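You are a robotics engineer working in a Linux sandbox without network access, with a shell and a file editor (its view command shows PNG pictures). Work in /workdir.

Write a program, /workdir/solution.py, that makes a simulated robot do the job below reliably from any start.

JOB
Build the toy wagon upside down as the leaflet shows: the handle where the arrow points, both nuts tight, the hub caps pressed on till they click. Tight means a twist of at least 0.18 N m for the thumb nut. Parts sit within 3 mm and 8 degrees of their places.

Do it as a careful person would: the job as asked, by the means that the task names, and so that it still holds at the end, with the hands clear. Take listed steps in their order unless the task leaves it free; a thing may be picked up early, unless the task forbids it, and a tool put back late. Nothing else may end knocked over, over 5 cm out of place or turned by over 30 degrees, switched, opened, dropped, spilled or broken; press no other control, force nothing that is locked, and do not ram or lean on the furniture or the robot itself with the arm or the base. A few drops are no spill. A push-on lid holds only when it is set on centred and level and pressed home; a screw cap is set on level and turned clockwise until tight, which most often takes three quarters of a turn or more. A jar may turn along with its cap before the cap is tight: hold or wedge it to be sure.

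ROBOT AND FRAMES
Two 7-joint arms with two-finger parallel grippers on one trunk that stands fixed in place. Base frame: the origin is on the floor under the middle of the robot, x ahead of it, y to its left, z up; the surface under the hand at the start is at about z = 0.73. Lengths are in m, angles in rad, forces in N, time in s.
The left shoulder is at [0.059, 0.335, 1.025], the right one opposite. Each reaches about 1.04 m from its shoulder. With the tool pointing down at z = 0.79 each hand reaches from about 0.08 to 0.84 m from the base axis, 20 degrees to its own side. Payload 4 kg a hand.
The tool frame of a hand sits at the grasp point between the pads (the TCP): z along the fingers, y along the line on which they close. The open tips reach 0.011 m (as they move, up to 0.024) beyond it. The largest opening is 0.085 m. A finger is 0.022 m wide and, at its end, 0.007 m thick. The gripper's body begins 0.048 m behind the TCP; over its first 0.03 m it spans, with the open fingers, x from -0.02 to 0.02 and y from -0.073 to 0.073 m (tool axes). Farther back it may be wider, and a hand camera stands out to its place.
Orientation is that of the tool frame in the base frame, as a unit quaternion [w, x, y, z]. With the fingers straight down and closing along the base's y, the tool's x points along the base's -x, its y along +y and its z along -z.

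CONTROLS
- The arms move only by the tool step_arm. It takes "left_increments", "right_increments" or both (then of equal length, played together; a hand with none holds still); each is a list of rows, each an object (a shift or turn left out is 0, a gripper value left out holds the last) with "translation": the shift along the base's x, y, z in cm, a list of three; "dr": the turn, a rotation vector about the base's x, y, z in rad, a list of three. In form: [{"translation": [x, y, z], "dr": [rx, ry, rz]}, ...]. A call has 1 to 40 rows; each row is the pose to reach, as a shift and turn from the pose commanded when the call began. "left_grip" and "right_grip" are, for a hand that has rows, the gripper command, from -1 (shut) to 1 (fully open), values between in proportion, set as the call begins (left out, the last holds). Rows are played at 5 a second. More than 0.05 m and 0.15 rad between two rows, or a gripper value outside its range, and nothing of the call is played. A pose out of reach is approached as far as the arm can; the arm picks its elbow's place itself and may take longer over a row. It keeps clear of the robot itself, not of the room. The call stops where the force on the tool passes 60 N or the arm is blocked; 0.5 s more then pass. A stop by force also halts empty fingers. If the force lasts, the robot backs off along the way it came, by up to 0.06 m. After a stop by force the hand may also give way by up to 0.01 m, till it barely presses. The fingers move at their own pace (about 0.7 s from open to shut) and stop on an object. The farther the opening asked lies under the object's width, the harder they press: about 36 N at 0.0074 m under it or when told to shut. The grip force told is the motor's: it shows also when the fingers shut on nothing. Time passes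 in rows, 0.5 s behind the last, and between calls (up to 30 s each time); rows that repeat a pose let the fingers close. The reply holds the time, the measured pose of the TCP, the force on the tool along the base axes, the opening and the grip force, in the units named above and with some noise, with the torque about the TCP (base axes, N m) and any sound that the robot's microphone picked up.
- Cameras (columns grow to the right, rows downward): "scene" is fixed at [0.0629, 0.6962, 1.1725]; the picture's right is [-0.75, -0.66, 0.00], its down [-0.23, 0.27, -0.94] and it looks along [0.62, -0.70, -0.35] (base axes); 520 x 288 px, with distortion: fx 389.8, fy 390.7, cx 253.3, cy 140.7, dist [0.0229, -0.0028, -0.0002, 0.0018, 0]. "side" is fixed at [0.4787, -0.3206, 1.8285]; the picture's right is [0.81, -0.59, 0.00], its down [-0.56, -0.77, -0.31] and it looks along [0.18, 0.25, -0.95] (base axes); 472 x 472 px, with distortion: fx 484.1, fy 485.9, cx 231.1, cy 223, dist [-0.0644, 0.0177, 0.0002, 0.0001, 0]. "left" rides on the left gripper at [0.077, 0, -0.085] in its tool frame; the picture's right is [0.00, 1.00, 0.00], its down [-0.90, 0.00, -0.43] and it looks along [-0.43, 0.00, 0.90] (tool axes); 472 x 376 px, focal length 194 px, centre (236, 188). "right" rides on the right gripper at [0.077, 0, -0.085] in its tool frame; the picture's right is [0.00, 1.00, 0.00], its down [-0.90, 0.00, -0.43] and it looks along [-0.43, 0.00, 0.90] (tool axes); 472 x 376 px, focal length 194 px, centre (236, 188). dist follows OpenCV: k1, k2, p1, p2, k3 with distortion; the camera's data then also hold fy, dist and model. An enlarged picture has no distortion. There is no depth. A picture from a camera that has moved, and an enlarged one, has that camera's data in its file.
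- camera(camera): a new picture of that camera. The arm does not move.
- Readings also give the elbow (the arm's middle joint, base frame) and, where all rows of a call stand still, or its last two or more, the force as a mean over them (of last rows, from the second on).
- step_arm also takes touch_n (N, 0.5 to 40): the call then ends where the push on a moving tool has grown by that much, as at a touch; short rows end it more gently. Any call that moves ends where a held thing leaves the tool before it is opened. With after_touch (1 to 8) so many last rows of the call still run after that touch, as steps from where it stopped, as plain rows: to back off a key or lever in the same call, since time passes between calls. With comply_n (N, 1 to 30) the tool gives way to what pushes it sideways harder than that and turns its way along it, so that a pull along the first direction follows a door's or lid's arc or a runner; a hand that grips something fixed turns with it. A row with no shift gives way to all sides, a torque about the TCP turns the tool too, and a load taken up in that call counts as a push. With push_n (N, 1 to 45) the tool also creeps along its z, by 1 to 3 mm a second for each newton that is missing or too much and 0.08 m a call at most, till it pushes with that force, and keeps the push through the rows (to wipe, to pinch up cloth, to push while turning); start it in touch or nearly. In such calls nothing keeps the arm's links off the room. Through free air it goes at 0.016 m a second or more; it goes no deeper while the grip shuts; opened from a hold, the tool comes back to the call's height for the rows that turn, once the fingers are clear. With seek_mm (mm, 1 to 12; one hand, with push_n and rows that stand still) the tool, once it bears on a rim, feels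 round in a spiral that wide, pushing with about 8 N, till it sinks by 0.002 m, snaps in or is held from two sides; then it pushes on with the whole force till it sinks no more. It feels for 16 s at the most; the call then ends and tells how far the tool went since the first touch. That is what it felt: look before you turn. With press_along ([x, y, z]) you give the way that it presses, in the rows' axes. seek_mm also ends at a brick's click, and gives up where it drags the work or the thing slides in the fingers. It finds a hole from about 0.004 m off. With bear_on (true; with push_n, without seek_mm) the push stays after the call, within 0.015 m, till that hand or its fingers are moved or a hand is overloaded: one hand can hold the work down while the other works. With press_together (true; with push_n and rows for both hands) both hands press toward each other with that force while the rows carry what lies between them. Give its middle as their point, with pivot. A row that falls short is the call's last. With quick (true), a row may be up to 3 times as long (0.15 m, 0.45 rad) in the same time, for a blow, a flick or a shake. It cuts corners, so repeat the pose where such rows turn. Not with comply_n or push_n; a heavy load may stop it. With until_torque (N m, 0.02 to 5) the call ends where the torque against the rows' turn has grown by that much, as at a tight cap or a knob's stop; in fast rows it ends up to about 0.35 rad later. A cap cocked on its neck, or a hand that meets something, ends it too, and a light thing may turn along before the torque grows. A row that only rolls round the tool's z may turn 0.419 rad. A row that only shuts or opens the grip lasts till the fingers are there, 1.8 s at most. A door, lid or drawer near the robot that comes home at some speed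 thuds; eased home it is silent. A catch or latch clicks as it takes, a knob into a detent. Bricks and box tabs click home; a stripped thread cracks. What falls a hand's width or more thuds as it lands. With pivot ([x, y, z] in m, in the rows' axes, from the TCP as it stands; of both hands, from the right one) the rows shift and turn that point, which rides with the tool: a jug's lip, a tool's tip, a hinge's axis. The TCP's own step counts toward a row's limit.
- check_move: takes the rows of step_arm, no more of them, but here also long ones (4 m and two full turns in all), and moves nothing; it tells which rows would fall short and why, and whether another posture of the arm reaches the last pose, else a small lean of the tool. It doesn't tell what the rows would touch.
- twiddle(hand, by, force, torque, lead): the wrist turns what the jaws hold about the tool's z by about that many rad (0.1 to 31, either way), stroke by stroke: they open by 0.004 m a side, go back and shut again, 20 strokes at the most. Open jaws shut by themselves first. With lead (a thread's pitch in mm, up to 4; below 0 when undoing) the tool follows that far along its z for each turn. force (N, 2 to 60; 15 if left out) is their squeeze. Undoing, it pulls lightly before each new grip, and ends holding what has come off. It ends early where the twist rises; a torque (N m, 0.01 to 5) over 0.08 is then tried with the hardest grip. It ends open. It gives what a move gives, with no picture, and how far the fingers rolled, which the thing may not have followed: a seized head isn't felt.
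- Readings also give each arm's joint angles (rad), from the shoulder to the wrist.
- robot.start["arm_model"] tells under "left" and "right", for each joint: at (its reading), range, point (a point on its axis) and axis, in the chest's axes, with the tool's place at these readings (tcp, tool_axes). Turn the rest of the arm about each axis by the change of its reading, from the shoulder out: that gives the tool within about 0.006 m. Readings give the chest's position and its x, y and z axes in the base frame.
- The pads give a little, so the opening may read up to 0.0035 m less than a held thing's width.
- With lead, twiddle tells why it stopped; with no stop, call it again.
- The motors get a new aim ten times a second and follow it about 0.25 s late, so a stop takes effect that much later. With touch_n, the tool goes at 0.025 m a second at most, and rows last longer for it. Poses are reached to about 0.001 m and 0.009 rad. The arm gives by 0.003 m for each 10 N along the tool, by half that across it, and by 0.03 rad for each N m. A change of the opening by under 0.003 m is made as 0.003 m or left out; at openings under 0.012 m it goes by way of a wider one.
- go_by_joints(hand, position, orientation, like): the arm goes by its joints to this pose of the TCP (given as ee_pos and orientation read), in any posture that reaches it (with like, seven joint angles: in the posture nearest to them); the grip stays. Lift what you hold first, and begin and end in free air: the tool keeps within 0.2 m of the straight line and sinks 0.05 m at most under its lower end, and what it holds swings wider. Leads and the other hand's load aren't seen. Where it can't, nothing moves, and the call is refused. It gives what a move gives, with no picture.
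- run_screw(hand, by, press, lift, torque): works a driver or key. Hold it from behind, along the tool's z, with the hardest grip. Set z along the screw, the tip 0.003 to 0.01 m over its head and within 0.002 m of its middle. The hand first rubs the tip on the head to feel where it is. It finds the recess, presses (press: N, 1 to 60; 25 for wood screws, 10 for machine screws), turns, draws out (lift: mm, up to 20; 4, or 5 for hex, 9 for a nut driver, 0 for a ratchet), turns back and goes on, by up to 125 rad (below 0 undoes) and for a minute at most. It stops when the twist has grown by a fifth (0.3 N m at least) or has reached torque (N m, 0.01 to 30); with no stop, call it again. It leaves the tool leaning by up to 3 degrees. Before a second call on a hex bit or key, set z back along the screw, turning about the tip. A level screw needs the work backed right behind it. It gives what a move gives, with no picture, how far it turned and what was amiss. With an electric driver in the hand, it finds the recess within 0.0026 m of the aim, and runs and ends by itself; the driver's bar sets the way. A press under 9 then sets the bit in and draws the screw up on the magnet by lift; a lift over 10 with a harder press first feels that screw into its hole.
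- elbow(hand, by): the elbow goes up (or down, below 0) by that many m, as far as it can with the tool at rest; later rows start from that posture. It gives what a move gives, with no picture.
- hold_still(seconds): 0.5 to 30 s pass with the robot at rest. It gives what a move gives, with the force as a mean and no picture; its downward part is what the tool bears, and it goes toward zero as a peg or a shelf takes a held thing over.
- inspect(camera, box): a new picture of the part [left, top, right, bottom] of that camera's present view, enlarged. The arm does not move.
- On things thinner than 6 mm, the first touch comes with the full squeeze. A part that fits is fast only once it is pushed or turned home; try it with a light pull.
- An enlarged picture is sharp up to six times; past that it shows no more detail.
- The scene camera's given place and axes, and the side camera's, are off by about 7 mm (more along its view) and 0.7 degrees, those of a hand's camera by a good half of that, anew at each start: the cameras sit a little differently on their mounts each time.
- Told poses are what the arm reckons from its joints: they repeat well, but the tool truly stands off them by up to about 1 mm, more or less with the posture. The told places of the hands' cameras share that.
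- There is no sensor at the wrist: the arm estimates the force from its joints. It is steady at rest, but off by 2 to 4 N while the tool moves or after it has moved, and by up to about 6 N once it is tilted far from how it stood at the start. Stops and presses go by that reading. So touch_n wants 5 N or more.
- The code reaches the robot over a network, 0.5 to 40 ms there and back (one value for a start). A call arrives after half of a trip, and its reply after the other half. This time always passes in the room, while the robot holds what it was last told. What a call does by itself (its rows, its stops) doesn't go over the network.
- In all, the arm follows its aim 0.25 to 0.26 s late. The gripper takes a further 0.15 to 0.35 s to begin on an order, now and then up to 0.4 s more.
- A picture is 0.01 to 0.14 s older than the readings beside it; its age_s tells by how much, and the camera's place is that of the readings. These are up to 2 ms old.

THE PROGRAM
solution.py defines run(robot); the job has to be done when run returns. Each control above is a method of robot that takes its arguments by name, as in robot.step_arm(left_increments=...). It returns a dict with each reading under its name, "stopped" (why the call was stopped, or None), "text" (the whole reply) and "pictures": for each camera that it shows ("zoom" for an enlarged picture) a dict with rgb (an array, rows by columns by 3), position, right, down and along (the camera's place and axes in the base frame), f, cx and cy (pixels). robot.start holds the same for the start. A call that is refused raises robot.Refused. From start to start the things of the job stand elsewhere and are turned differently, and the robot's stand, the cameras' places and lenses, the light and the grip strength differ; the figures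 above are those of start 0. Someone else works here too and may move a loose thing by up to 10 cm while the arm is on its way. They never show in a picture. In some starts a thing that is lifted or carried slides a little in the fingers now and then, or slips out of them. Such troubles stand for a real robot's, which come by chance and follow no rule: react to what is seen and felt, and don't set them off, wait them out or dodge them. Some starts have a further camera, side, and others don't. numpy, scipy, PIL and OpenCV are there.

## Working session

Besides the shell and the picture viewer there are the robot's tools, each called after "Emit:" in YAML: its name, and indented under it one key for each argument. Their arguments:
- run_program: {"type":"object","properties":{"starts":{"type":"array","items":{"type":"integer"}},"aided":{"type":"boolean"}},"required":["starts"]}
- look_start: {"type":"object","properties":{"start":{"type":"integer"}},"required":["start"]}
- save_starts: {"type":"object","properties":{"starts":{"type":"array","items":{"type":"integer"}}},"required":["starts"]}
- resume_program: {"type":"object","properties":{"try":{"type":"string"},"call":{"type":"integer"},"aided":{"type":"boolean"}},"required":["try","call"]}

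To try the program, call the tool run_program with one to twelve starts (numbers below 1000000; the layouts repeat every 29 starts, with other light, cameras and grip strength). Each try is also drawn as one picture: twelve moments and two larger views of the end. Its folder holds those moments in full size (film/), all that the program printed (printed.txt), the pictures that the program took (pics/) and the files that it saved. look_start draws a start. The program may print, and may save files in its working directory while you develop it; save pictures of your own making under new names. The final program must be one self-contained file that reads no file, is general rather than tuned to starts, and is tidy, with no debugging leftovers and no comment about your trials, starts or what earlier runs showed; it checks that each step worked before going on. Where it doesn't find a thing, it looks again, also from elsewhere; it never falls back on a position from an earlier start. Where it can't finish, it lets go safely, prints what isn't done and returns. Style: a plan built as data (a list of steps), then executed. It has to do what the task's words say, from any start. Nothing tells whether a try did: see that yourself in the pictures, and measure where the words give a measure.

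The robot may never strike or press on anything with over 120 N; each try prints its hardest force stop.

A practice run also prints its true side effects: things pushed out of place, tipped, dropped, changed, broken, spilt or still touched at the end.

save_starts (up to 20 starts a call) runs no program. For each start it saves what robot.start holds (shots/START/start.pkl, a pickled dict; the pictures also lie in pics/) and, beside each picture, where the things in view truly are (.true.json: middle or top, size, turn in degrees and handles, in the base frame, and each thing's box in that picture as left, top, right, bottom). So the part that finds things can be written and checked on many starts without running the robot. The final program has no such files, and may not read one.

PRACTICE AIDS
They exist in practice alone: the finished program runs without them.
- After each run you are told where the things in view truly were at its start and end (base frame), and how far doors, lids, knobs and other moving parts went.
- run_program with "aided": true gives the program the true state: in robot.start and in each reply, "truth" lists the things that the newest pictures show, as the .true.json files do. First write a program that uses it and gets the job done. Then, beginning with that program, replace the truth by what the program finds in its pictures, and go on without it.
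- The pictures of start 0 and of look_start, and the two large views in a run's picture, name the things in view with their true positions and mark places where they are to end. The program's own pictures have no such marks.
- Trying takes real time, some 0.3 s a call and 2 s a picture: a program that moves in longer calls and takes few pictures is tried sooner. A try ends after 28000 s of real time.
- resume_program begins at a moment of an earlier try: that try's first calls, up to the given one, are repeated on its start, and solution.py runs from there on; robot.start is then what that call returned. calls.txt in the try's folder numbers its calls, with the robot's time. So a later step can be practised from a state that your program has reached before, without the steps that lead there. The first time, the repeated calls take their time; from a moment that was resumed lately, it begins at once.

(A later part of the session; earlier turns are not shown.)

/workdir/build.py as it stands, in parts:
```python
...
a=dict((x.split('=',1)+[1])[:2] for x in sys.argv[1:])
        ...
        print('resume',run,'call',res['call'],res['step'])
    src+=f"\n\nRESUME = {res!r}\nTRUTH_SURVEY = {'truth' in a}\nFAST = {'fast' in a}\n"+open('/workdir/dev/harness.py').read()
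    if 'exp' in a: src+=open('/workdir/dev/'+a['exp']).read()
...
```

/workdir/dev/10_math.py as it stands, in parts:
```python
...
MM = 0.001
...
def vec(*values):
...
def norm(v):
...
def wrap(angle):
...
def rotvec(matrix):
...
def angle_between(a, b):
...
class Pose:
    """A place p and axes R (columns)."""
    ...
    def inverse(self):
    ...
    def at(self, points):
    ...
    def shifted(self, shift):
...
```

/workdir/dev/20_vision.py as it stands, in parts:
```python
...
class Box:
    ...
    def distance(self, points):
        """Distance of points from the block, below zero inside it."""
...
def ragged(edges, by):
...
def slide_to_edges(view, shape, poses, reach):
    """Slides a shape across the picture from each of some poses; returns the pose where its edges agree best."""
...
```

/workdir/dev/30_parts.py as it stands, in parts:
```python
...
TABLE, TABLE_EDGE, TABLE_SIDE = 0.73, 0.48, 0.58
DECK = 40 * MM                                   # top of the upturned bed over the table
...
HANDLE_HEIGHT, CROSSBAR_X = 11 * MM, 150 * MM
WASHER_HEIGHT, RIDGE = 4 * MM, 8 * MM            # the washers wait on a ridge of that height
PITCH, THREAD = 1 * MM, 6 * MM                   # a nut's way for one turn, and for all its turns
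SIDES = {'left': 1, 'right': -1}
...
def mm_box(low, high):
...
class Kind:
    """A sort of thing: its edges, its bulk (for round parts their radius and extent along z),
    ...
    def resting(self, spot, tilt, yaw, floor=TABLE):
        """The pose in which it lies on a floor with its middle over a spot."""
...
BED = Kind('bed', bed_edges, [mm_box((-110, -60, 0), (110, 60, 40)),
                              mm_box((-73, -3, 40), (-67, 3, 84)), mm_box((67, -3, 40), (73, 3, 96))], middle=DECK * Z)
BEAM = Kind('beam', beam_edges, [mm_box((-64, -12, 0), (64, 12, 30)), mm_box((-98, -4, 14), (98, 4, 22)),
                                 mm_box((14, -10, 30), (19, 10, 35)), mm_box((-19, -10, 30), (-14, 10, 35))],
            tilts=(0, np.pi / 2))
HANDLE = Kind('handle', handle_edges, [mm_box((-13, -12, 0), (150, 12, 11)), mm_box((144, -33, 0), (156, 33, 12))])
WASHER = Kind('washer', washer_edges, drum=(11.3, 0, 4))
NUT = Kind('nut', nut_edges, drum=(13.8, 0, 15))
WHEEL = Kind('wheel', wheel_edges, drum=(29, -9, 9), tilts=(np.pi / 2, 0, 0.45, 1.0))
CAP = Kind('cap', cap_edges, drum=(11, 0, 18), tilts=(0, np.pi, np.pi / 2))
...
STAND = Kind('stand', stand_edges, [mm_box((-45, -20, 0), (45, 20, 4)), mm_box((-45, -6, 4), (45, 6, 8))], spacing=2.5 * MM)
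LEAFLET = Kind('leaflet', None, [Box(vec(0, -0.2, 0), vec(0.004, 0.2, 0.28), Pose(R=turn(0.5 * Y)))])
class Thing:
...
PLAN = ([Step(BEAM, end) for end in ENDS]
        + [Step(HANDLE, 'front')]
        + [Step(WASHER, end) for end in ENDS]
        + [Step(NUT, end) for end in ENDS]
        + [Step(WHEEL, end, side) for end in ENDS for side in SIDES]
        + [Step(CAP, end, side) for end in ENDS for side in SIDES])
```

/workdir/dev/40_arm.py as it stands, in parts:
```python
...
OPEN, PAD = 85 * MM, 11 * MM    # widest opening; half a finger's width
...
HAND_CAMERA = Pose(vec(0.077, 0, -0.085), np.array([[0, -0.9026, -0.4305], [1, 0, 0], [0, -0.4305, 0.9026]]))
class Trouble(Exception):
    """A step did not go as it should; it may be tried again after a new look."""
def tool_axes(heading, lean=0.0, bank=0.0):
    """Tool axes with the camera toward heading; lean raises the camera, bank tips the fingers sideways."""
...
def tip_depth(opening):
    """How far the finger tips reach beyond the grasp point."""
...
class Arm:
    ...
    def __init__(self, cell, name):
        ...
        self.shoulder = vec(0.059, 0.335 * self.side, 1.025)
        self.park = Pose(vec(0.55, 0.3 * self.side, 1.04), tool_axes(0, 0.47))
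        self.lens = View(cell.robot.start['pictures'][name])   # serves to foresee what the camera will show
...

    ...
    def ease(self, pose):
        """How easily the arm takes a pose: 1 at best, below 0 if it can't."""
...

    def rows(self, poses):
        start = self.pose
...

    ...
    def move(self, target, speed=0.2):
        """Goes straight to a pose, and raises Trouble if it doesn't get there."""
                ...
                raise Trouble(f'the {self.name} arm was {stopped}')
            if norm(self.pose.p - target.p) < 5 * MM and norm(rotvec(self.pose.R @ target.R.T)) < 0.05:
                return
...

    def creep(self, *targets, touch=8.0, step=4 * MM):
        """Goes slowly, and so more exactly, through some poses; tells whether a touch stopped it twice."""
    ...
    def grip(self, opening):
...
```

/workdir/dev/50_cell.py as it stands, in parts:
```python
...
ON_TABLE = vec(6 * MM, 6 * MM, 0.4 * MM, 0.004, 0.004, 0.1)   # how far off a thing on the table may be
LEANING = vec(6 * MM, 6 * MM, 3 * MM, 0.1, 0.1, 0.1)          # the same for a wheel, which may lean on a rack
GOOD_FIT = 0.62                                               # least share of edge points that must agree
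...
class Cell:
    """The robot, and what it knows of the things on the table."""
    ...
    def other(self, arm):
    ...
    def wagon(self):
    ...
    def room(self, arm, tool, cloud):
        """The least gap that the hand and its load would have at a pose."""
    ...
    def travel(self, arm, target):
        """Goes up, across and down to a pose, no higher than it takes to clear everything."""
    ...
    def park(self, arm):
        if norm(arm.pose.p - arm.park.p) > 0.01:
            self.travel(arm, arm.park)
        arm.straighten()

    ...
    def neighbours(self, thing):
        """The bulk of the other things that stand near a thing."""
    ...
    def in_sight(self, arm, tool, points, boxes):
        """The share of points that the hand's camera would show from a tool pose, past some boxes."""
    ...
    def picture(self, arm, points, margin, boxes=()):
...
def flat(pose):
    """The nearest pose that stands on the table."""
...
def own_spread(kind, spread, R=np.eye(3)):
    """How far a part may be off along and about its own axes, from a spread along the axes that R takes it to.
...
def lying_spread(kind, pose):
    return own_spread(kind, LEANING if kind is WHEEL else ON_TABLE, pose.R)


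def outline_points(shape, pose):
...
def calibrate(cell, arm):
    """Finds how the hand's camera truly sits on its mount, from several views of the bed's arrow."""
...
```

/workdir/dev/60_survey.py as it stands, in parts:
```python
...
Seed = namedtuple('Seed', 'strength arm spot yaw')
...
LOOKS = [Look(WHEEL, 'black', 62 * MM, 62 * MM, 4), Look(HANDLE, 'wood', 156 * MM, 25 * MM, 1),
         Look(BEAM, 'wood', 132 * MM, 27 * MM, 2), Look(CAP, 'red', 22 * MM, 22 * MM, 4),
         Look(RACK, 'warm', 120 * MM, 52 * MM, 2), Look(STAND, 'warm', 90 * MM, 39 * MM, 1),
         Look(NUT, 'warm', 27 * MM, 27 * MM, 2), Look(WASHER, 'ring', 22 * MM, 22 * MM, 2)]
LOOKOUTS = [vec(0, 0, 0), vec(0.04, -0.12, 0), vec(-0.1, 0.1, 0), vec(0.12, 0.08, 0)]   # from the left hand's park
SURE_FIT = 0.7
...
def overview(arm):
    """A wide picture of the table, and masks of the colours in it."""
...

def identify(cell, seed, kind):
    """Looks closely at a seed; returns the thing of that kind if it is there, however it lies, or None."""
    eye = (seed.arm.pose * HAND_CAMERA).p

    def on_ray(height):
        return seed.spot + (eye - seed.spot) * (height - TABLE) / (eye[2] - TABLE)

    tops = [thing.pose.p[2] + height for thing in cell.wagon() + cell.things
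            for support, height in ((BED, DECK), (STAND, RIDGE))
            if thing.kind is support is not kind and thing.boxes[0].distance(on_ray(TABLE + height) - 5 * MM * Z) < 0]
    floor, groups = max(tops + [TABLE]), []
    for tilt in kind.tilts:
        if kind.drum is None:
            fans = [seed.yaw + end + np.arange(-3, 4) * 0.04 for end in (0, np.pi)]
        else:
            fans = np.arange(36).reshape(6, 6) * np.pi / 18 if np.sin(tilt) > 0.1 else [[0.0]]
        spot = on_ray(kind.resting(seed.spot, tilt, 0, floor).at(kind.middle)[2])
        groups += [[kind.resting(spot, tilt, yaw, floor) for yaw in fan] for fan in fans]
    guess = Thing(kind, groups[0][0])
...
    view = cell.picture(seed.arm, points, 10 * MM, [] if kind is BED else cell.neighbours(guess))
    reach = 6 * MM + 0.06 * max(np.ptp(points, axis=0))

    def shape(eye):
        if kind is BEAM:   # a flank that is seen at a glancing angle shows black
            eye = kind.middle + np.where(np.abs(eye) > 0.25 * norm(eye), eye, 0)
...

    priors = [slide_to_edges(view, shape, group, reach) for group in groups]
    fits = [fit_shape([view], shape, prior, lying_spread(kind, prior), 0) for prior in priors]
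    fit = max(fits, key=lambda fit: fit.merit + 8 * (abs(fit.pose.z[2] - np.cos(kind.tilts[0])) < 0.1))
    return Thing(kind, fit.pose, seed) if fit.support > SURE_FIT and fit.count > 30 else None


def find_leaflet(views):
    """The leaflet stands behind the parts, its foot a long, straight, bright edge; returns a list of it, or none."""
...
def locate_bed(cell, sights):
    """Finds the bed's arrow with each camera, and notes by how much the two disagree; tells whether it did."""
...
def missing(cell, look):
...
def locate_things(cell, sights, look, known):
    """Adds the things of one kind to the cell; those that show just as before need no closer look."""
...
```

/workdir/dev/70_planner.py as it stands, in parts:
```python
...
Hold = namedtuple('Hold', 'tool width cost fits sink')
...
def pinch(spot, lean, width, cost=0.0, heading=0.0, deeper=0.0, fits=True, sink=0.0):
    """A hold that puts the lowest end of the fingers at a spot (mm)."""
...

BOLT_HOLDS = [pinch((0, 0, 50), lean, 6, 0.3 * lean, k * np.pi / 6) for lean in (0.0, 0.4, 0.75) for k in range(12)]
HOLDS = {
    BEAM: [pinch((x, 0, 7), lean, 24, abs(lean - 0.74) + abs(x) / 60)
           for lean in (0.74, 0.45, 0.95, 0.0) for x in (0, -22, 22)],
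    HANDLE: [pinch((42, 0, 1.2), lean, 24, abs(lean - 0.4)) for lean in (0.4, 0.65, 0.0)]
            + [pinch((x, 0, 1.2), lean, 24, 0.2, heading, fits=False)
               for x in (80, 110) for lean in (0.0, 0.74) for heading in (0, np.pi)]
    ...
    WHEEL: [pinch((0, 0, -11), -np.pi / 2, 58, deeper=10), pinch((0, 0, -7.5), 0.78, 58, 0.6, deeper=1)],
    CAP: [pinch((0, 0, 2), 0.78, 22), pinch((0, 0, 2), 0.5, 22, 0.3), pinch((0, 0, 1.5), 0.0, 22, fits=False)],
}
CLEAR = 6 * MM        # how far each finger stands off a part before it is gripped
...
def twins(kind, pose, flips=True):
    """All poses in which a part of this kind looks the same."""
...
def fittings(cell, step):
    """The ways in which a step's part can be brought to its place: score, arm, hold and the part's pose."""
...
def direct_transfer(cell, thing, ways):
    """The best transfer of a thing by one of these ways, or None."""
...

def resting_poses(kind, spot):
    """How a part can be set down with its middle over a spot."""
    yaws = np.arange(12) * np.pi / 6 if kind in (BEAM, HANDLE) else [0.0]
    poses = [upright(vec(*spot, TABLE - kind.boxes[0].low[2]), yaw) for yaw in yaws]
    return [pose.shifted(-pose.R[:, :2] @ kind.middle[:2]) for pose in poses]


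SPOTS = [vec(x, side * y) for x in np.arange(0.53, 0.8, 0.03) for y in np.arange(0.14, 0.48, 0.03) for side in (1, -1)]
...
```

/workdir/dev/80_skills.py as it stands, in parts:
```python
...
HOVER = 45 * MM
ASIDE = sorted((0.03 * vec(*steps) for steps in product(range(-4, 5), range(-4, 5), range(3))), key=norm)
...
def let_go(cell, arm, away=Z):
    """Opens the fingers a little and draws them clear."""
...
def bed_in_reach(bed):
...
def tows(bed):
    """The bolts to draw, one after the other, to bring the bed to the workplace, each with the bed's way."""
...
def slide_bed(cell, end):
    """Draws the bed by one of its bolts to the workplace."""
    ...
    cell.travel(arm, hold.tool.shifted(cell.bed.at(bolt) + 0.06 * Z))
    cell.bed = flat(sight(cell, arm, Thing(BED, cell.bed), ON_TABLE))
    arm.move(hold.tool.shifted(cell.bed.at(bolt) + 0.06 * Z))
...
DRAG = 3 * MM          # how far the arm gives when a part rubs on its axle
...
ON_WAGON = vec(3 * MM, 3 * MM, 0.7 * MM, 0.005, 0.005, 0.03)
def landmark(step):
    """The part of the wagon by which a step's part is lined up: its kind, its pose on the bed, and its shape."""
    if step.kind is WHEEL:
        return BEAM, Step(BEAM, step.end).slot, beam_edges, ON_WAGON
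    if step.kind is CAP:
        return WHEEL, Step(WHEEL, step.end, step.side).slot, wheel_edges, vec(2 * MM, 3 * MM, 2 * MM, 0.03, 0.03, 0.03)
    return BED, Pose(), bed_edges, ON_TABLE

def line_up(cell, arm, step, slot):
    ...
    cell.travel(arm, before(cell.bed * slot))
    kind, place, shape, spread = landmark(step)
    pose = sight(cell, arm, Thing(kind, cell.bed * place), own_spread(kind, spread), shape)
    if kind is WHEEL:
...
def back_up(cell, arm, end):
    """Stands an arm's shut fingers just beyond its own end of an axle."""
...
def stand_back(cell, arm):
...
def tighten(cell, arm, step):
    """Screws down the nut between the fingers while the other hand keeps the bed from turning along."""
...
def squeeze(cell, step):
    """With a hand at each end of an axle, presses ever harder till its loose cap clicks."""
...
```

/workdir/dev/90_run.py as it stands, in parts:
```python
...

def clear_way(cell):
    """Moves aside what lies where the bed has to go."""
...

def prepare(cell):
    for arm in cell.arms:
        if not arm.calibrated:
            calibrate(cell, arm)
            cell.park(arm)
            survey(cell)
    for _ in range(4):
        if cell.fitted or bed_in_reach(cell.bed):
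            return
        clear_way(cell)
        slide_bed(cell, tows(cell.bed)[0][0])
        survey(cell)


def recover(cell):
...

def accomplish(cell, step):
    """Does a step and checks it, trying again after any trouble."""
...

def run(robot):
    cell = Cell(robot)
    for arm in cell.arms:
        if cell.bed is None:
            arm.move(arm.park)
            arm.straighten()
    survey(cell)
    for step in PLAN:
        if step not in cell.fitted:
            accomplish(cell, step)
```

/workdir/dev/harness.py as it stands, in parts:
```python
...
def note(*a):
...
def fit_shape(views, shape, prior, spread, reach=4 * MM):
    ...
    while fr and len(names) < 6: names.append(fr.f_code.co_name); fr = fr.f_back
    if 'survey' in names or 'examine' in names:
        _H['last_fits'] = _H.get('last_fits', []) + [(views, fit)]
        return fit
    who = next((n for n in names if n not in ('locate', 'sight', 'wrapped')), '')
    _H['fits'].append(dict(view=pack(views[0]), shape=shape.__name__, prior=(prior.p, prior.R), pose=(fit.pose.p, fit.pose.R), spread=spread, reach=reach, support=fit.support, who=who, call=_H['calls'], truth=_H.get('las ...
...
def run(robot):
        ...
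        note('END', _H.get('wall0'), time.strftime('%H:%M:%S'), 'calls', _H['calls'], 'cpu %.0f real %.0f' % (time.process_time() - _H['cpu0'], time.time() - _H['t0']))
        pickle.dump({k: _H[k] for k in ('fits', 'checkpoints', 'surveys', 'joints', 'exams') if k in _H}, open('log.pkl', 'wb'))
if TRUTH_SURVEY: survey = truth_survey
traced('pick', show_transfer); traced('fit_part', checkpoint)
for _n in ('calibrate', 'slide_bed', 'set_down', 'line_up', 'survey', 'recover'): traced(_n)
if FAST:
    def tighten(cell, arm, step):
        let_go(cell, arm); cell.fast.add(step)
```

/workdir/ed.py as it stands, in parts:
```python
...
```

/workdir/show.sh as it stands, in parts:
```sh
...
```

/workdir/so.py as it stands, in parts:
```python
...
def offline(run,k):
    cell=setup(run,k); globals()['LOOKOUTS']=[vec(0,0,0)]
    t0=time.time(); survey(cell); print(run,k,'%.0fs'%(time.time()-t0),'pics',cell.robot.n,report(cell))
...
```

View /tmp/a.png

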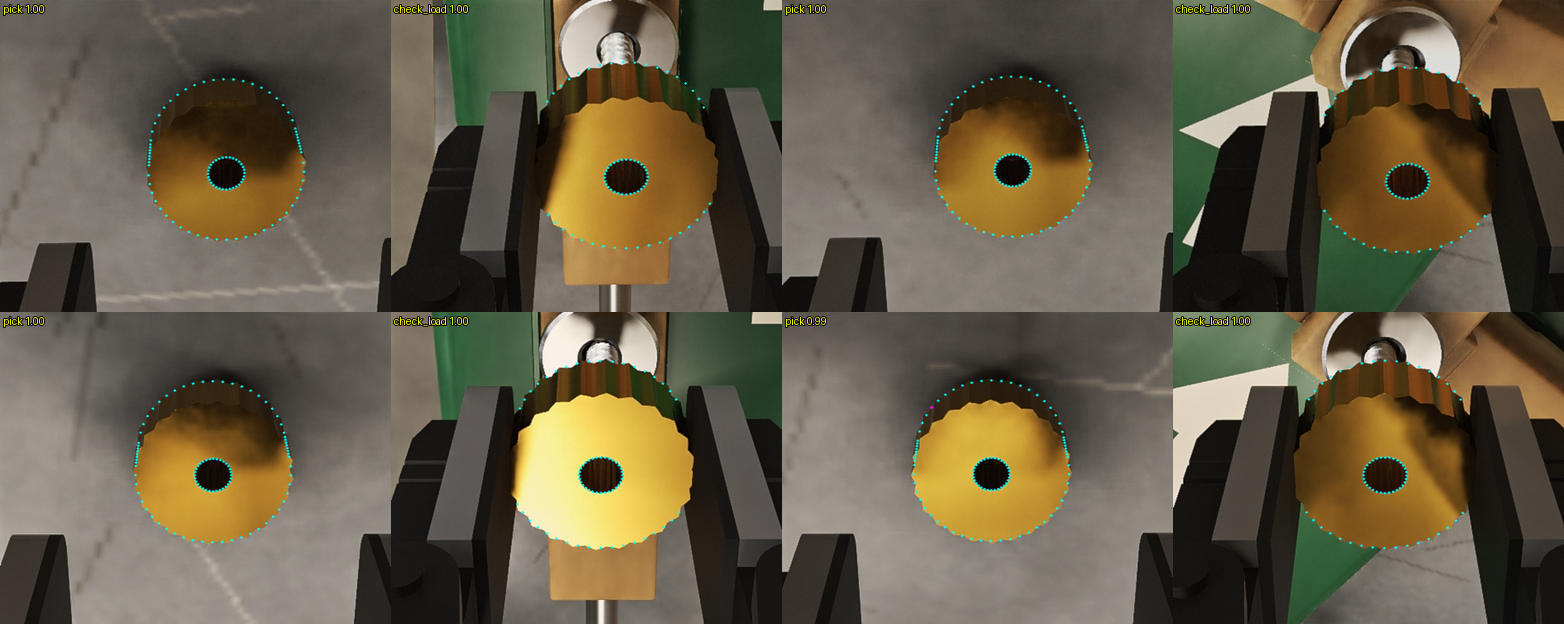

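```bash
cd /workdir && python - <<'EOF'
from ed import *
# ---- parts, cell
edit('30_parts.py',"WASHER = Kind('washer', washer_edges, drum=(11.3, 0, 4))","WASHER = Kind('washer', washer_edges, drum=(11.3, 0, 4), tilts=(0, 0.37))",
"WASHER_HEIGHT, RIDGE = 4 * MM, 8 * MM            # the washers wait on a ridge of that height\n","WASHER_HEIGHT = 4 * MM\n",
"RACK = Kind('rack', rack_edges, [mm_box((-60, -26, 0), (60, 26, 11))])","RACK = Kind('rack', rack_edges, [mm_box((-60, -26, 0), (60, 26, 5)),\n                                 mm_box((-60, 18, 5), (60, 26, 11)), mm_box((-60, -26, 5), (60, -18, 11))])")
edit('40_arm.py',"vec(0.55, 0.3 * self.side, 1.04)","vec(0.515, 0.3 * self.side, 1.04)")
edit('50_cell.py',"LEANING = vec(6 * MM, 6 * MM, 3 * MM, 0.1, 0.1, 0.1)          # the same for a wheel, which may lean on a rack",
"LEANING = vec(6 * MM, 6 * MM, 3 * MM, 0.1, 0.1, 0.1)          # the same for one that may lean on something",
"LEANING if kind is WHEEL else ON_TABLE","LEANING if kind is WHEEL or abs(np.sin(2 * angle_between(pose.z, Z))) > 0.06 else ON_TABLE",
"        if norm(arm.pose.p - arm.park.p) > 0.01:\n            self.travel","        if not arm.is_at(arm.park):\n            self.travel")
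edit('40_arm.py',"    def rows(self, poses):",'''    def is_at(self, pose):
        return norm(self.pose.p - pose.p) < 5 * MM and norm(rotvec(self.pose.R @ pose.R.T)) < 0.05

    def rows(self, poses):''',"if norm(self.pose.p - target.p) < 5 * MM and norm(rotvec(self.pose.R @ target.R.T)) < 0.05:","if self.is_at(target):")
# ---- survey
redef('60_survey.py','identify','''
def identify(cell, seed, kind):
    """Looks closely at a seed; returns the thing of that kind if it is there, however it lies, or None."""
    eye = (seed.arm.pose * HAND_CAMERA).p

    def on_ray(height):
        return seed.spot + (eye - seed.spot) * (height - seed.spot[2]) / (eye[2] - seed.spot[2])

    def shape(eye):
        if kind is BEAM:   # a flank that is seen at a glancing angle shows black
            eye = kind.middle + np.where(np.abs(eye) > 0.25 * norm(eye), eye, 0)
        return ragged(kind.edges(eye), (0.3 * MM + 0.006 * kind.radius) * (kind is not BED))

    shelves = [box for thing in cell.wagon() + cell.things if kind in HOLDS and thing.kind in (BED, RACK, STAND)
               for box in thing.boxes if box.high[2] <= DECK]
    floor = TABLE + max((box.high[2] for box in shelves if box.distance(on_ray(TABLE + box.high[2])) < MM), default=0)
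    groups = []
    for tilt in kind.tilts:
        if kind.drum is None:
            fans = [seed.yaw + end + np.arange(-3, 4) * 0.04 for end in (0, np.pi)]
        else:
            fans = np.arange(36).reshape(6, 6) * np.pi / 18 if np.sin(tilt) > 0.1 else [[0.0]]
        spot = on_ray(kind.resting(seed.spot, tilt, 0, floor).at(kind.middle)[2])
        groups += [[kind.resting(spot, tilt, yaw, floor) for yaw in fan] for fan in fans]
    points = np.concatenate([outline_points(kind.edges, pose) for group in groups for pose in group[::6]])
    view = cell.picture(seed.arm, points, 10 * MM, [] if kind is BED else cell.neighbours(Thing(kind, groups[0][0])))
    priors = [slide_to_edges(view, shape, group, 6 * MM + 0.06 * max(np.ptp(points, axis=0))) for group in groups]
    fit = max((fit_shape([view], shape, prior, lying_spread(kind, prior), 0) for prior in priors),
              key=lambda fit: fit.merit + 16 * (abs(fit.pose.z[2] - np.cos(kind.tilts[0])) < 0.02))
    askew = fit_shape([view], shape, fit.pose, own_spread(kind, LEANING, fit.pose.R), 0)
    fit = askew if askew.support > max(fit.support + 0.1, 0.85) else fit
    return Thing(kind, fit.pose, seed) if fit.support > SURE_FIT and fit.count > 30 else None
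''')
redef('60_survey.py','survey','''
def lookouts(cell):
    """Brings both hands to one lookout after the other, the first being where they park."""
    for arm in cell.arms:
        cell.park(arm)
    yield
    for shift in LOOKOUTS:
        for arm in cell.arms:
            arm.move(arm.park.shifted(shift * (1, arm.side, 1)))
        yield


def survey(cell):
    """Finds the bed and the things on the table from the parked hands, and from other places while one is missing."""
    looks = LOOKS if all(arm.calibrated for arm in cell.arms) else []
    known, bed_found = cell.things, False
    for count, _ in enumerate(lookouts(cell)):
        sights = {arm: overview(arm) for arm in cell.arms}
        if count == 0:
            cell.things = [thing for thing in known if thing.kind is LEAFLET]
        if not any(thing.kind is LEAFLET for thing in cell.things):
            cell.things += find_leaflet([view for view, _ in sights.values()])
        bed_found = bed_found or locate_bed(cell, sights)
        for look in looks:
            if missing(cell, look) > 0:
                locate_things(cell, sights, look, known)
        if bed_found and cell.things and not any(missing(cell, look) > 0 for look in looks if look.kind in HOLDS):
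            break
    for arm in cell.arms:
        cell.park(arm)
    if not bed_found:
        raise Trouble("the bed's arrow is not in sight")
''')
edit('60_survey.py',"LOOKOUTS = [vec(0, 0, 0), vec(0.04, -0.12, 0), vec(-0.1, 0.1, 0), vec(0.12, 0.08, 0)]   # from the left hand's park",
"LOOKOUTS = [vec(0.1, -0.13, 0), vec(0.15, 0.1, 0), vec(-0.07, 0.08, 0)]   # from where the left hand parks")
# ---- planner
edit('70_planner.py',"BOLT_HOLDS = ",'''def nip(height, lean, width, beyond, cost=0.0, fits=False):
    """A hold at any lean, with the finger tips so far beyond a height on a round part's axis (mm)."""
    R = tool_axes(0, lean)
    return Hold(Pose(height * MM * Z - (tip_depth(width * MM) - beyond * MM) * R[:, 2], R), width * MM, cost, fits, 0)


BOLT_HOLDS = ''',
"    CAP: [pinch((0, 0, 2), 0.78, 22), pinch((0, 0, 2), 0.5, 22, 0.3), pinch((0, 0, 1.5), 0.0, 22, fits=False)],",
"""    CAP: [pinch((0, 0, 2), 0.78, 22), pinch((0, 0, 2), 0.5, 22, 0.3), pinch((0, 0, 1.5), 0.0, 22, fits=False),
          nip(10, np.pi / 2, 22, 8, fits=True), nip(8, -np.pi / 2, 22, 8),      # for a cap on its side
          nip(8, -2.2, 22, 1), nip(8, 2.6, 22, 1)],                             # and for one on its crown""")
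redef('70_planner.py','resting_poses','''
def resting_poses(kind, spot):
    """How a part can be set down with its middle over a spot."""
    yaws = np.arange(12) * np.pi / 6
    on_side = [kind.resting(spot, np.pi / 2, yaw) for yaw in yaws if kind is CAP]
    return [kind.resting(spot, 0, yaw) for yaw in (yaws if kind.drum is None else [0])] + on_side
''')
# ---- skills
redef('80_skills.py','sight','''
def sight(cell, arm, thing, spread, reach=4 * MM):
    """Fits a thing from the nearest place that shows it well, without turning the hand."""
    points, cloud, here = outline_points(thing.kind.edges, thing.pose), cell.cloud(), arm.pose
    boxes = cell.neighbours(thing)
    best = (cell.in_sight(arm, here, points, boxes) + 0.1, None)
    for shift in ASIDE:
        if best[0] > 1 - 3 * norm(shift):
            break
        tool = here.shifted(shift)
        score = cell.in_sight(arm, tool, points, boxes) - 3 * norm(shift)
        if score > best[0] and arm.ease(tool) > 0 and cell.room(arm, tool, cloud) > 8 * MM:
            best = (score, tool)
    if best[1] is not None:
        cell.travel(arm, best[1])
    return fit_shape([cell.picture(arm, points, reach + 2 * MM, boxes)], thing.kind.edges, thing.pose, spread, reach)


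def trusted(fit, kind):
    if fit.support < GOOD_FIT:
        raise Trouble(f'the {kind.name} is not where it was seen')
    return fit.pose


def close_look(cell, transfer):
    """Where the thing to be taken truly lies; if it lies otherwise than it seemed from afar, that is noted."""
    arm, thing, kind = transfer.arm, transfer.thing, transfer.thing.kind
    fit = sight(cell, arm, Thing(kind, transfer.pose), lying_spread(kind, transfer.pose), 8 * MM)
    cell.things = [other for other in cell.things if other is not thing]
    found = fit.support < 0.8 and thing.seed and identify(cell, Seed(1, arm, thing.middle, thing.pose.yaw), kind)
    if found and (fit.support < GOOD_FIT or max(twin.z @ fit.pose.z for twin in twins(kind, found.pose)) < 0.99):
        cell.things.append(Thing(kind, found.pose, thing.seed))
        raise Trouble(f'the {kind.name} lies otherwise than it seemed')
    return trusted(fit, kind)
''')
redef('80_skills.py','squared','XXX'); s=open('dev/80_skills.py').read(); open('dev/80_skills.py','w').write(s.replace('XXX\n\n\n',''))
redef('80_skills.py','pick','''
def grasp(cell, transfer):
    """Shuts the fingers on a thing in the planned hold; returns its pose once they have centred it."""
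    arm, kind, hold = transfer.arm, transfer.thing.kind, transfer.hold
    arm.grip(min(hold.width + 2 * CLEAR + 8 * MM * (kind is WHEEL), OPEN))
    cell.travel(arm, (transfer.pose * hold.tool).shifted(HOVER * Z))
    pose = close_look(cell, transfer)
    tool = pose * hold.tool
    if norm(arm.pose.p - tool.p - HOVER * Z) > 0.015:
        cell.travel(arm, tool.shifted(HOVER * Z))
    if arm.creep(tool.shifted((HOVER - 5 * MM) * Z), tool.shifted(4 * MM * Z)) or arm.creep(tool.shifted(-hold.sink * Z)):
        raise Trouble(f'the fingers met something on the way to the {kind.name}')
    arm.grip(0)
    if abs(arm.opening - hold.width + 1.5 * MM) > 4 * MM:
        raise Trouble(f'the fingers did not close on the {kind.name}')
    return pose.shifted((arm.pose.p - tool.p) @ arm.pose.y * arm.pose.y)


def pick(cell, transfer):
    arm = transfer.arm
    arm.source = grasp(cell, transfer)
    arm.load = Thing(transfer.thing.kind, arm.pose.inverse() * arm.source)
    arm.move(arm.pose.shifted(20 * MM * Z), 0.05)
''')
edit('80_skills.py',"flat(sight(cell, arm, Thing(BED, cell.bed), ON_TABLE))","flat(trusted(sight(cell, arm, Thing(BED, cell.bed), ON_TABLE), BED))",
"its kind, its pose on the bed, and its shape.","its kind, its pose on the bed, and its spread.",
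".slot, beam_edges, ON_WAGON",".slot, ON_WAGON",".slot, wheel_edges, vec(",".slot, vec(","Pose(), bed_edges, ON_TABLE","Pose(), ON_TABLE",
"kind, place, shape, spread = landmark","kind, place, spread = landmark",
"sight(cell, arm, Thing(kind, cell.bed * place), own_spread(kind, spread), shape)","trusted(sight(cell, arm, Thing(kind, cell.bed * place), own_spread(kind, spread)), kind)")
redef('80_skills.py','examine','''
def mend(cell, step, pose):
    """Finishes a step whose part is on its bolt or axle, but not home."""
    if step.kind is CAP:
        for arm in cell.arms:
            back_up(cell, arm, step.end)
        return squeeze(cell, step)
    cell.fitted.remove(step)
    transfer = direct_transfer(cell, Thing(step.kind, pose), fittings(cell, step))
    cell.fitted.append(step)
    if transfer is None:
        raise Trouble(f'the {step} is not home, and no hand can take it')
    arm = transfer.arm
    if step.side:
        back_up(cell, cell.other(arm), step.end)
    held = grasp(cell, transfer)
    if step.kind is NUT:
        return tighten(cell, arm, step)
    slot = max(twins(step.kind, transfer.target), key=lambda twin: np.trace(twin.R.T @ held.R))
    home = Pose(held.p - ((held.p - slot.p) @ slot.z + DRAG) * slot.z, slot.R)
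    arm.creep(home * held.inverse() * arm.pose, touch=6, step=2 * MM)
    let_go(cell, arm)
    if step.side:
        stand_back(cell, cell.other(arm))


def examine(cell, step):
    """Looks for a step's part on the wagon, from several places if it ought to be there; returns its pose, or None."""
    kind, place, expected = step.kind, cell.bed * step.slot, step in cell.fitted
    priors = [place.shifted(out * place.z) for out in np.arange(0, min(step.travel, 0.03), 4 * MM)]
    if kind is HANDLE:   # until its nut is tight it droops over the beam's edge
        priors += [place.turned(droop * place.y, place.at(12 * MM * X)) for droop in (0.04, 0.08, 0.12)]
    points = np.concatenate([outline_points(kind.edges, prior) for prior in priors])
    spread = own_spread(kind, vec(0.7 * MM, 0.7 * MM, 3 * MM, 0.02, 0.02, 0.1))
    for _ in lookouts(cell):
        views = []
        for arm in cell.arms:
            if step.side in (None, arm.name):
                views.append(cell.picture(arm, points, 5 * MM, cell.neighbours(Thing(kind, place))))
                views[-1].camera = views[-1].camera.shifted(-arm.bias)
        fit = max((fit_shape(views, kind.edges, prior, spread, 0) for prior in priors), key=lambda fit: fit.support)
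        seen = fit.support > (0.66 if expected else 0.75)
        if seen or not expected:
            break
    for arm in cell.arms:
        cell.park(arm)
    return fit.pose if seen else None


def is_home(cell, step, pose):
    """Whether a part that shows at a pose on the wagon needs nothing more; its nut will bring a washer down."""
    if pose is None or step.kind in (NUT, CAP) and step not in cell.fast:
        return False
    place = cell.bed * step.slot
    turned = step.kind.drum is None and abs(wrap(pose.yaw - place.yaw)) > 0.1
    return step.kind is WASHER or norm(pose.p - place.p) < 3 * MM and not turned
''')
redef('90_run.py','prepare','''
def prepare(cell):
    """Gets the cameras and the bed ready for the first part."""
    for arm in cell.arms:
        if not arm.calibrated:
            calibrate(cell, arm)
            survey(cell)
    for _ in range(4):
        if cell.fitted or bed_in_reach(cell.bed):
            return
        clear_way(cell)
        slide_bed(cell, tows(cell.bed)[0][0])
        survey(cell)
''')
redef('90_run.py','accomplish','''
def review(cell, step):
    """Brings the list of fitted parts in line with what shows of a step's part; returns its pose there, or None."""
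    pose = examine(cell, step)
    if (pose is None) == (step in cell.fitted):
        cell.fitted = [other for other in cell.fitted if other != step] + [step] * (pose is not None)
        cell.fast.discard(step)
        survey(cell)
    return pose


def accomplish(cell, step):
    """Does a step and checks it, trying again after any trouble; returns what is amiss in the end, or None."""
    fault = 'it does not sit as it should'
    for attempt in range(ATTEMPTS + 1):
        try:
            if attempt or cell.bed is None:
                survey(cell)
            prepare(cell)
            pose = review(cell, step) if attempt else None
            if is_home(cell, step, pose):
                return None
            if attempt < ATTEMPTS:
                fit_part(cell, step) if pose is None else mend(cell, step, pose)
        except Trouble as trouble:
            fault = str(trouble)
            recover(cell)
    return fault


def confirmed(cell, step):
    """Whether a step is seen to hold at the end; a washer is hidden by then."""
    with suppress(Trouble):
        return step in cell.fitted and (step.kind is WASHER or is_home(cell, step, examine(cell, step)))
    return False
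''')
redef('90_run.py','run','''
def run(robot):
    cell = Cell(robot)
    for step in PLAN:
        fault = accomplish(cell, step)
        if fault:
            print(f'Trouble with the {step}: {fault}.')
        if step not in cell.fitted:
            break
    undone = [str(step) for step in PLAN if not confirmed(cell, step)]
    print(f"Not done: {', '.join(undone)}." if undone else 'The wagon is built.')
''')
edit('90_run.py',"def clear_way(cell):","ATTEMPTS = 7\n\n\ndef clear_way(cell):","            if norm(arm.pose.p - arm.park.p) > 0.01:","            if not arm.is_at(arm.park):")
EOF
sed -i "s/globals()\['LOOKOUTS'\]=\[vec(0,0,0)\]/globals()['LOOKOUTS']=[]/" so.py
OMP_NUM_THREADS=1 python so.py | sort | sed 's/bed.*leaflet/../; s/ [a-z]* [0-2]\.[0-9]\b//g'
(OMP_NUM_THREADS=1 python plan.py 0 1 2 3 4 5 6 7 8 9 > /tmp/p1.txt 2>&1 &  OMP_NUM_THREADS=1 python plan.py 10 11 12 13 14 15 16 17 18 19 > /tmp/p2.txt 2>&1; wait); cat /tmp/p1.txt /tmp/p2.txt | grep -v calls | cut -c1-150
```

```text
023_start29 0 16s pics 24 MISSING {} ..[992  30] rack[726 271] rack[ 747 -252] stand[ 860 -247]
023_start32 0 17s pics 24 MISSING {} ..[968   0] rack[ 739 -215] rack[715 224] stand[ 840 -233]
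023_start35 0 15s pics 22 MISSING {} ..[940 -30] rack[ 736 -249] rack[703 201] stand[ 820 -192]
023_start35 1 16s pics 22 MISSING {} ..[940 -30] t0/88 rack[704 200] rack[ 736 -248] stand[ 820 -192]
023_start36 0 17s pics 26 MISSING {} ..[968 -90] rack[729 216] rack[ 723 -161] stand[ 811 -183]
023_start41 0 16s pics 24 MISSING {} ..[952  30] rack[716 292] rack[ 744 -256] stand[ 861 -199]
023_start41 1 15s pics 21 MISSING {'beam': 1, 'cap': 1} ..[952  30] rack[716 292] rack[ 745 -256] stand[ 861 -199]
023_start44 0 16s pics 23 MISSING {} ..[960 120] rack[728 248] rack[ 730 -185] stand[ 834 -178]
023_start44 1 16s pics 24 MISSING {} ..[960 120] rack[728 248] rack[ 730 -185] stand[ 833 -178] t17/170
023_start46 0 16s pics 23 MISSING {} ..[920   0] rack[ 734 -206] rack[732 197] stand[ 828 -142]
0 bed [0.71 0.03 0.73] -0.14
   left handle [904.  83. 730.] [0.12, 0.45, -0.0] -> [765. 380. 730.] [-0.52, 0.45, -0.0] score 1.90
1 bed [0.69 0.04 0.73] 0.07
   right beam [ 597. -187.  730.] [1.66, 0.74, -0.0] -> [ 710. -411.  730.] [1.05, 0.74, -0.0] score 1.80
   right cap [553. -70. 730.] [0.7, -0.0, -0.0] -> [ 620. -170.  730.] [0.52, -0.0, -0.0] score 2.00
   left handle [825. 181. 730.] [0.12, 0.5, -0.0] -> [765.  80. 730.] [-0.52, 0.5, -0.0] score 1.95
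2 bed [0.68 0.   0.73] 0.12
   right cap [ 731. -127.  730.] [0.35, -0.0, -0.0] -> [ 650. -260.  730.] [0.35, -0.0, -0.0] score 2.00
   left handle [803. 135. 730.] [0.05, 0.5, -0.0] -> [765.  80. 730.] [-0.52, 0.5, -0.0] score 1.95
   right nut [ 819. -315.  730.] [0.0, 0.5, -0.0] -> [ 740. -380.  730.] [0.52, 0.5, -0.0] score 1.88
3 bed [ 0.68 -0.03  0.73] 0.21
   left cap [594.  89. 730.] [-0.7, -0.0, -0.0] -> [590. 140. 730.] [-0.52, -0.0, -0.0] score 1.99
   left handle [820. 209. 730.] [-0.05, 0.3, -0.0] -> [765. 320. 730.] [-0.52, 0.3, -0.0] score 1.79
   right nut [ 808. -327.  730.] [0.35, 0.5, -0.0] -> [ 740. -350.  730.] [0.7, 0.5, -0.0] score 1.88
4 bed [ 0.68 -0.02  0.73] -0.66
   left handle [830. 124. 730.] [0.02, 0.5, -0.0] -> [765. 320. 730.] [-0.52, 0.5, -0.0] score 1.90
   right nut [ 781. -325.  730.] [-0.17, 0.5, -0.0] -> [ 740. -350.  730.] [0.7, 0.5, -0.0] score 1.88
5 bed [0.67 0.02 0.73] -0.59
   left handle [893. 160. 730.] [-0.05, 0.45, -0.0] -> [765.  80. 730.] [-0.52, 0.45, -0.0] score 1.73
   right washer [ 919. -217.  738.] [0.7, 0.74, -0.0] -> [528. -15. 800.] [1.68, 0.74, -0.0] score -2.01
   right nut [ 791. -339.  730.] [0.52, 0.5, -0.0] -> [ 740. -350.  730.] [0.7, 0.5, -0.0] score 1.88
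6 bed [ 0.65 -0.03  0.73] 0.05
   left cap [604.  89. 730.] [-0.7, -0.0, -0.0] -> [620. 230. 730.] [-0.35, -0.0, -0.0] score 1.99
   right cap [ 682. -150.  730.] [0.52, -0.0, -0.0] -> [ 650. -260.  730.] [0.35, -0.0, -0.0] score 2.00
   right cap [ 523. -149.  730.] [0.7, -0.0, -0.0] -> [ 650. -320.  730.] [0.17, -0.0, -0.0] score 1.99
   left handle [805.  88. 730.] [0.07, 0.5, -0.0] -> [765.  80. 730.] [-0.52, 0.5, -0.0] score 1.95
7 bed [0.64 0.03 0.73] -0.44
   right beam [ 587. -175.  730.] [1.59, 0.74, -0.0] -> [ 740. -350.  730.] [1.05, 0.74, -0.0] score 1.81
   right cap [ 648. -120.  730.] [0.52, -0.0, -0.0] -> [ 620. -170.  730.] [0.52, -0.0, -0.0] score 2.00
   left handle [851.  30. 730.] [0.05, 0.3, -0.0] -> [650. 345. 730.] [-1.05, 0.3, -0.0] score 1.87
8 bed [ 0.65 -0.02  0.73] -0.1
   left beam [584. 152. 730.] [-1.95, 0.74, -0.0] -> [650. 230. 730.] [-1.57, 0.74, -0.0] score 1.79
   left handle [877.  41. 730.] [0.23, 0.3, -0.0] -> [765. 320. 730.] [-0.52, 0.3, -0.0] score 1.79
9 bed [0.64 0.   0.73] -0.02
   right washer [827. -76. 738.] [0.7, 0.45, -0.0] -> [ 650. -200.  730.] [1.05, 0.45, -0.0] score 1.87
   left cap [710. 105. 730.] [-1.05, -0.0, -0.0] -> [710. 350. 730.] [-0.17, -0.0, -0.0] score 2.00
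   left handle [856. 204. 730.] [0.35, 0.15, -0.0] -> [620. 375. 730.] [-1.05, 0.15, -0.0] score 1.87
10 bed [ 0.66 -0.04  0.73] -0.3
   left handle [908.  97. 730.] [0.58, 0.5, -0.0] -> [765.  80. 730.] [-0.52, 0.5, -0.0] score 1.95
   right nut [ 792. -342.  730.] [0.52, 0.5, -0.0] -> [ 740. -350.  730.] [0.7, 0.5, -0.0] score 1.88
11 bed [ 0.68 -0.03  0.73] 0.0
   right washer [857. -75. 738.] [0.87, 0.6, -0.0] -> [ 770. -350.  730.] [0.7, 0.6, -0.0] score 1.86
   left handle [813. 197. 730.] [-0.12, 0.5, -0.0] -> [765. 290. 730.] [-0.52, 0.5, -0.0] score 1.91
   right washer [ 864. -124.  738.] [1.22, 0.9, -0.0] -> [528. -16. 800.] [1.85, 0.9, -0.0] score -2.43
   right washer [ 770. -350.  730.] [0.35, 0.45, -0.0] -> [667. -25. 811.] [-0.07, 0.45, -0.0] score -2.12
   right nut [ 833. -369.  730.] [0.17, 0.5, -0.0] -> [ 740. -380.  730.] [0.52, 0.5, -0.0] score 1.88
12 bed [0.67 0.02 0.73] -0.47
   left handle [880. 189. 730.] [0.49, 0.5, -0.0] -> [765. 170. 730.] [-0.52, 0.5, -0.0] score 1.93
13 bed [ 0.65 -0.03  0.73] -0.52
   left handle [866.  66. 730.] [-0.35, 0.6, -0.0] -> [765. 290. 730.] [-0.52, 0.6, -0.0] score 1.88
14 bed [ 0.64 -0.01  0.73] 0.58
   right beam [ 571. -230.  730.] [1.48, 0.74, -0.0] -> [ 710. -440.  730.] [1.05, 0.74, -0.0] score 1.80
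   left handle [832. 208. 730.] [0.05, 0.3, -0.0] -> [765. 290. 730.] [-0.52, 0.3, -0.0] score 1.93
15 bed [ 0.71 -0.02  0.73] -0.02
   right cap [559. -73. 730.] [0.7, -0.0, -0.0] -> [ 650. -291.  730.] [0.35, -0.0, -0.0] score 1.99
   left handle [823. 143. 730.] [-0.0, 0.5, -0.0] -> [765.  80. 730.] [-0.52, 0.5, -0.0] score 1.95
16 bed [ 0.65 -0.04  0.73] 0.58
   left handle [824. 137. 730.] [-0.05, 0.5, -0.0] -> [650. 285. 730.] [-1.05, 0.5, -0.0] score 1.86
17 bed [0.65 0.01 0.73] 0.37
   left handle [853. 194. 730.] [0.21, 0.3, -0.0] -> [765. 320. 730.] [-0.52, 0.3, -0.0] score 1.79
18 bed [0.71 0.02 0.73] 0.17
   right cap [ 632. -128.  730.] [0.52, -0.0, -0.0] -> [ 680. -350.  730.] [0.17, -0.0, -0.0] score 2.00
   left handle [824. 204. 730.] [-0.07, 0.3, -0.0] -> [765.  80. 730.] [-0.52, 0.3, -0.0] score 1.96
19 bed [ 0.67 -0.05  0.73] 0.44
   left handle [822. 155. 730.] [0.02, 0.3, -0.0] -> [765. 260. 730.] [-0.52, 0.3, -0.0] score 1.93
   right washer [ 825. -261.  738.] [0.17, 0.45, -0.0] -> [667. -15. 811.] [0.17, 0.45, -0.0] score -2.40
   right nut [ 780. -377.  730.] [0.52, 0.5, -0.0] -> [ 740. -380.  730.] [0.52, 0.5, -0.0] score 1.88
```

```bash
cd /workdir && python - <<'EOF'
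from ed import *
edit('harness.py',"if 'survey' in names or 'examine' in names:","if 'identify' in names or 'examine' in names:",
"n not in ('locate', 'sight', 'wrapped')","n not in ('close_look', 'grasp', 'sight', 'wrapped')",
"if TRUTH_SURVEY: survey = truth_survey\n",'''_identify, _overview, _survey = identify, overview, survey
def identify(cell, seed, kind):
    _H['last_fits'] = []; r = _identify(cell, seed, kind); views, fit = next((e for e in _H['last_fits'] if r and e[1].pose is r.pose), None) or max(_H['last_fits'], key=lambda e: e[1].merit)
    _H.setdefault('ids', []).append(dict(view=pack(views[0]), kind=kind.name, ok=bool(r), pose=(fit.pose.p, fit.pose.R), support=fit.support, count=fit.count, strength=seed.strength, call=_H['calls']))
    if not r or fit.support < .8 or seed.strength == 1: note(f"  id{len(_H['ids']) - 1} {kind.name} {'ok' if r else 'NO'} {seed.arm.name[0]} s {seed.strength:.2f} sup {fit.support:.2f}/{fit.count} at", mmv(fit.pose.p), 'tilt %.2f' % angle_between(fit.pose.z, Z))
    return r
def overview(arm):
    r = _overview(arm); _H['seen'] = _H.get('seen', []) + (_H.get('last_truth') or [])
    _H['surveys'].append(dict(view=pack(r[0]), arm=arm.name, truth=_H.get('last_truth'), fitted=[PLAN.index(s) for s in arm.cell.fitted], opening=arm.opening, tool=(arm.pose.p, arm.pose.R), mount=arm.mount, call=_H['calls']))
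    return r
def survey(cell):
    _H['seen'] = []; n, m = len(_H['surveys']), len(_H.get('ids', []))
    try: _survey(cell)
    finally:
        odd = []
        for t in cell.wagon()[:1] + cell.things:
            c = [o for o in _H['seen'] if o['name'].endswith(t.kind.name)]; tilt = np.degrees(angle_between(t.pose.z, Z))
            mid = t.pose.at((t.kind.cloud.min(0) + t.kind.cloud.max(0)) / 2) if t.kind is HANDLE else t.middle
            if c:
                o = min(c, key=lambda o: norm(vec(*o['centre']) - mid)); d = 1000 * norm((vec(*o['centre']) - mid)[:2])
                if d > 3.5 or abs(tilt - o['tilt']) > 8: odd.append('ODD %s %s err %.0f tilt %.0f/%.0f' % (t.kind.name, mmv(mid), d, tilt, o['tilt']))
            if t.kind in HOLDS and abs(tilt - np.degrees(t.kind.tilts[0])) > 8: odd.append('TILTED %s %s %.0f' % (t.kind.name, mmv(mid), tilt))
        gone = {l.kind.name: missing(cell, l) for l in LOOKS if missing(cell, l)}
        if cell.bed: note(f"  ov{n} x{(len(_H['surveys']) - n) // 2} ids {len(_H.get('ids', [])) - m} bed", mmv(cell.bed.p[:2]), '%.1f' % np.degrees(cell.bed.yaw), 'bias', mmv(cell.arms[0].bias), 'MISSING %s' % gone if gone and all(a.calibrated for a in cell.arms) else '', *odd,
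                          *(['leaflet %s %.2f' % (mmv(t.pose.p[:2]), t.pose.yaw) for t in cell.things if t.kind is LEAFLET] if n == 0 else []))
if TRUTH_SURVEY: survey = truth_survey
''',"'joints', 'exams')","'joints', 'exams', 'ids')","'line_up', 'survey', 'recover'): traced(_n)","'line_up', 'survey', 'recover', 'mend', 'review'): traced(_n)",
"        let_go(cell, arm); cell.fast.add(step)","        let_go(cell, arm); cell.fast.add(step)\n    _is_home = is_home\n    def is_home(cell, step, pose): return pose is not None if step.kind is NUT else _is_home(cell, step, pose)")
EOF
python build.py fast && cat sh2.sh
```

```text
#!/bin/bash
# compact log: sh2.sh RUN FROM [lines] [width]
/workdir/show.sh $1 "$2" 3000 ${4:-260} | grep -v ' travel [0-9]\| pick [0-9]* [lr] .*w [0-9./]* *\({.g.*}\)\? *$\|let_go\|straighten\|^survey\|^line_up' | sed 's/sw [-0-9. q]* w/w/; s/ \[#[0-9]* cpu [0-9]* real / [t/' | head -${3:-60}
```

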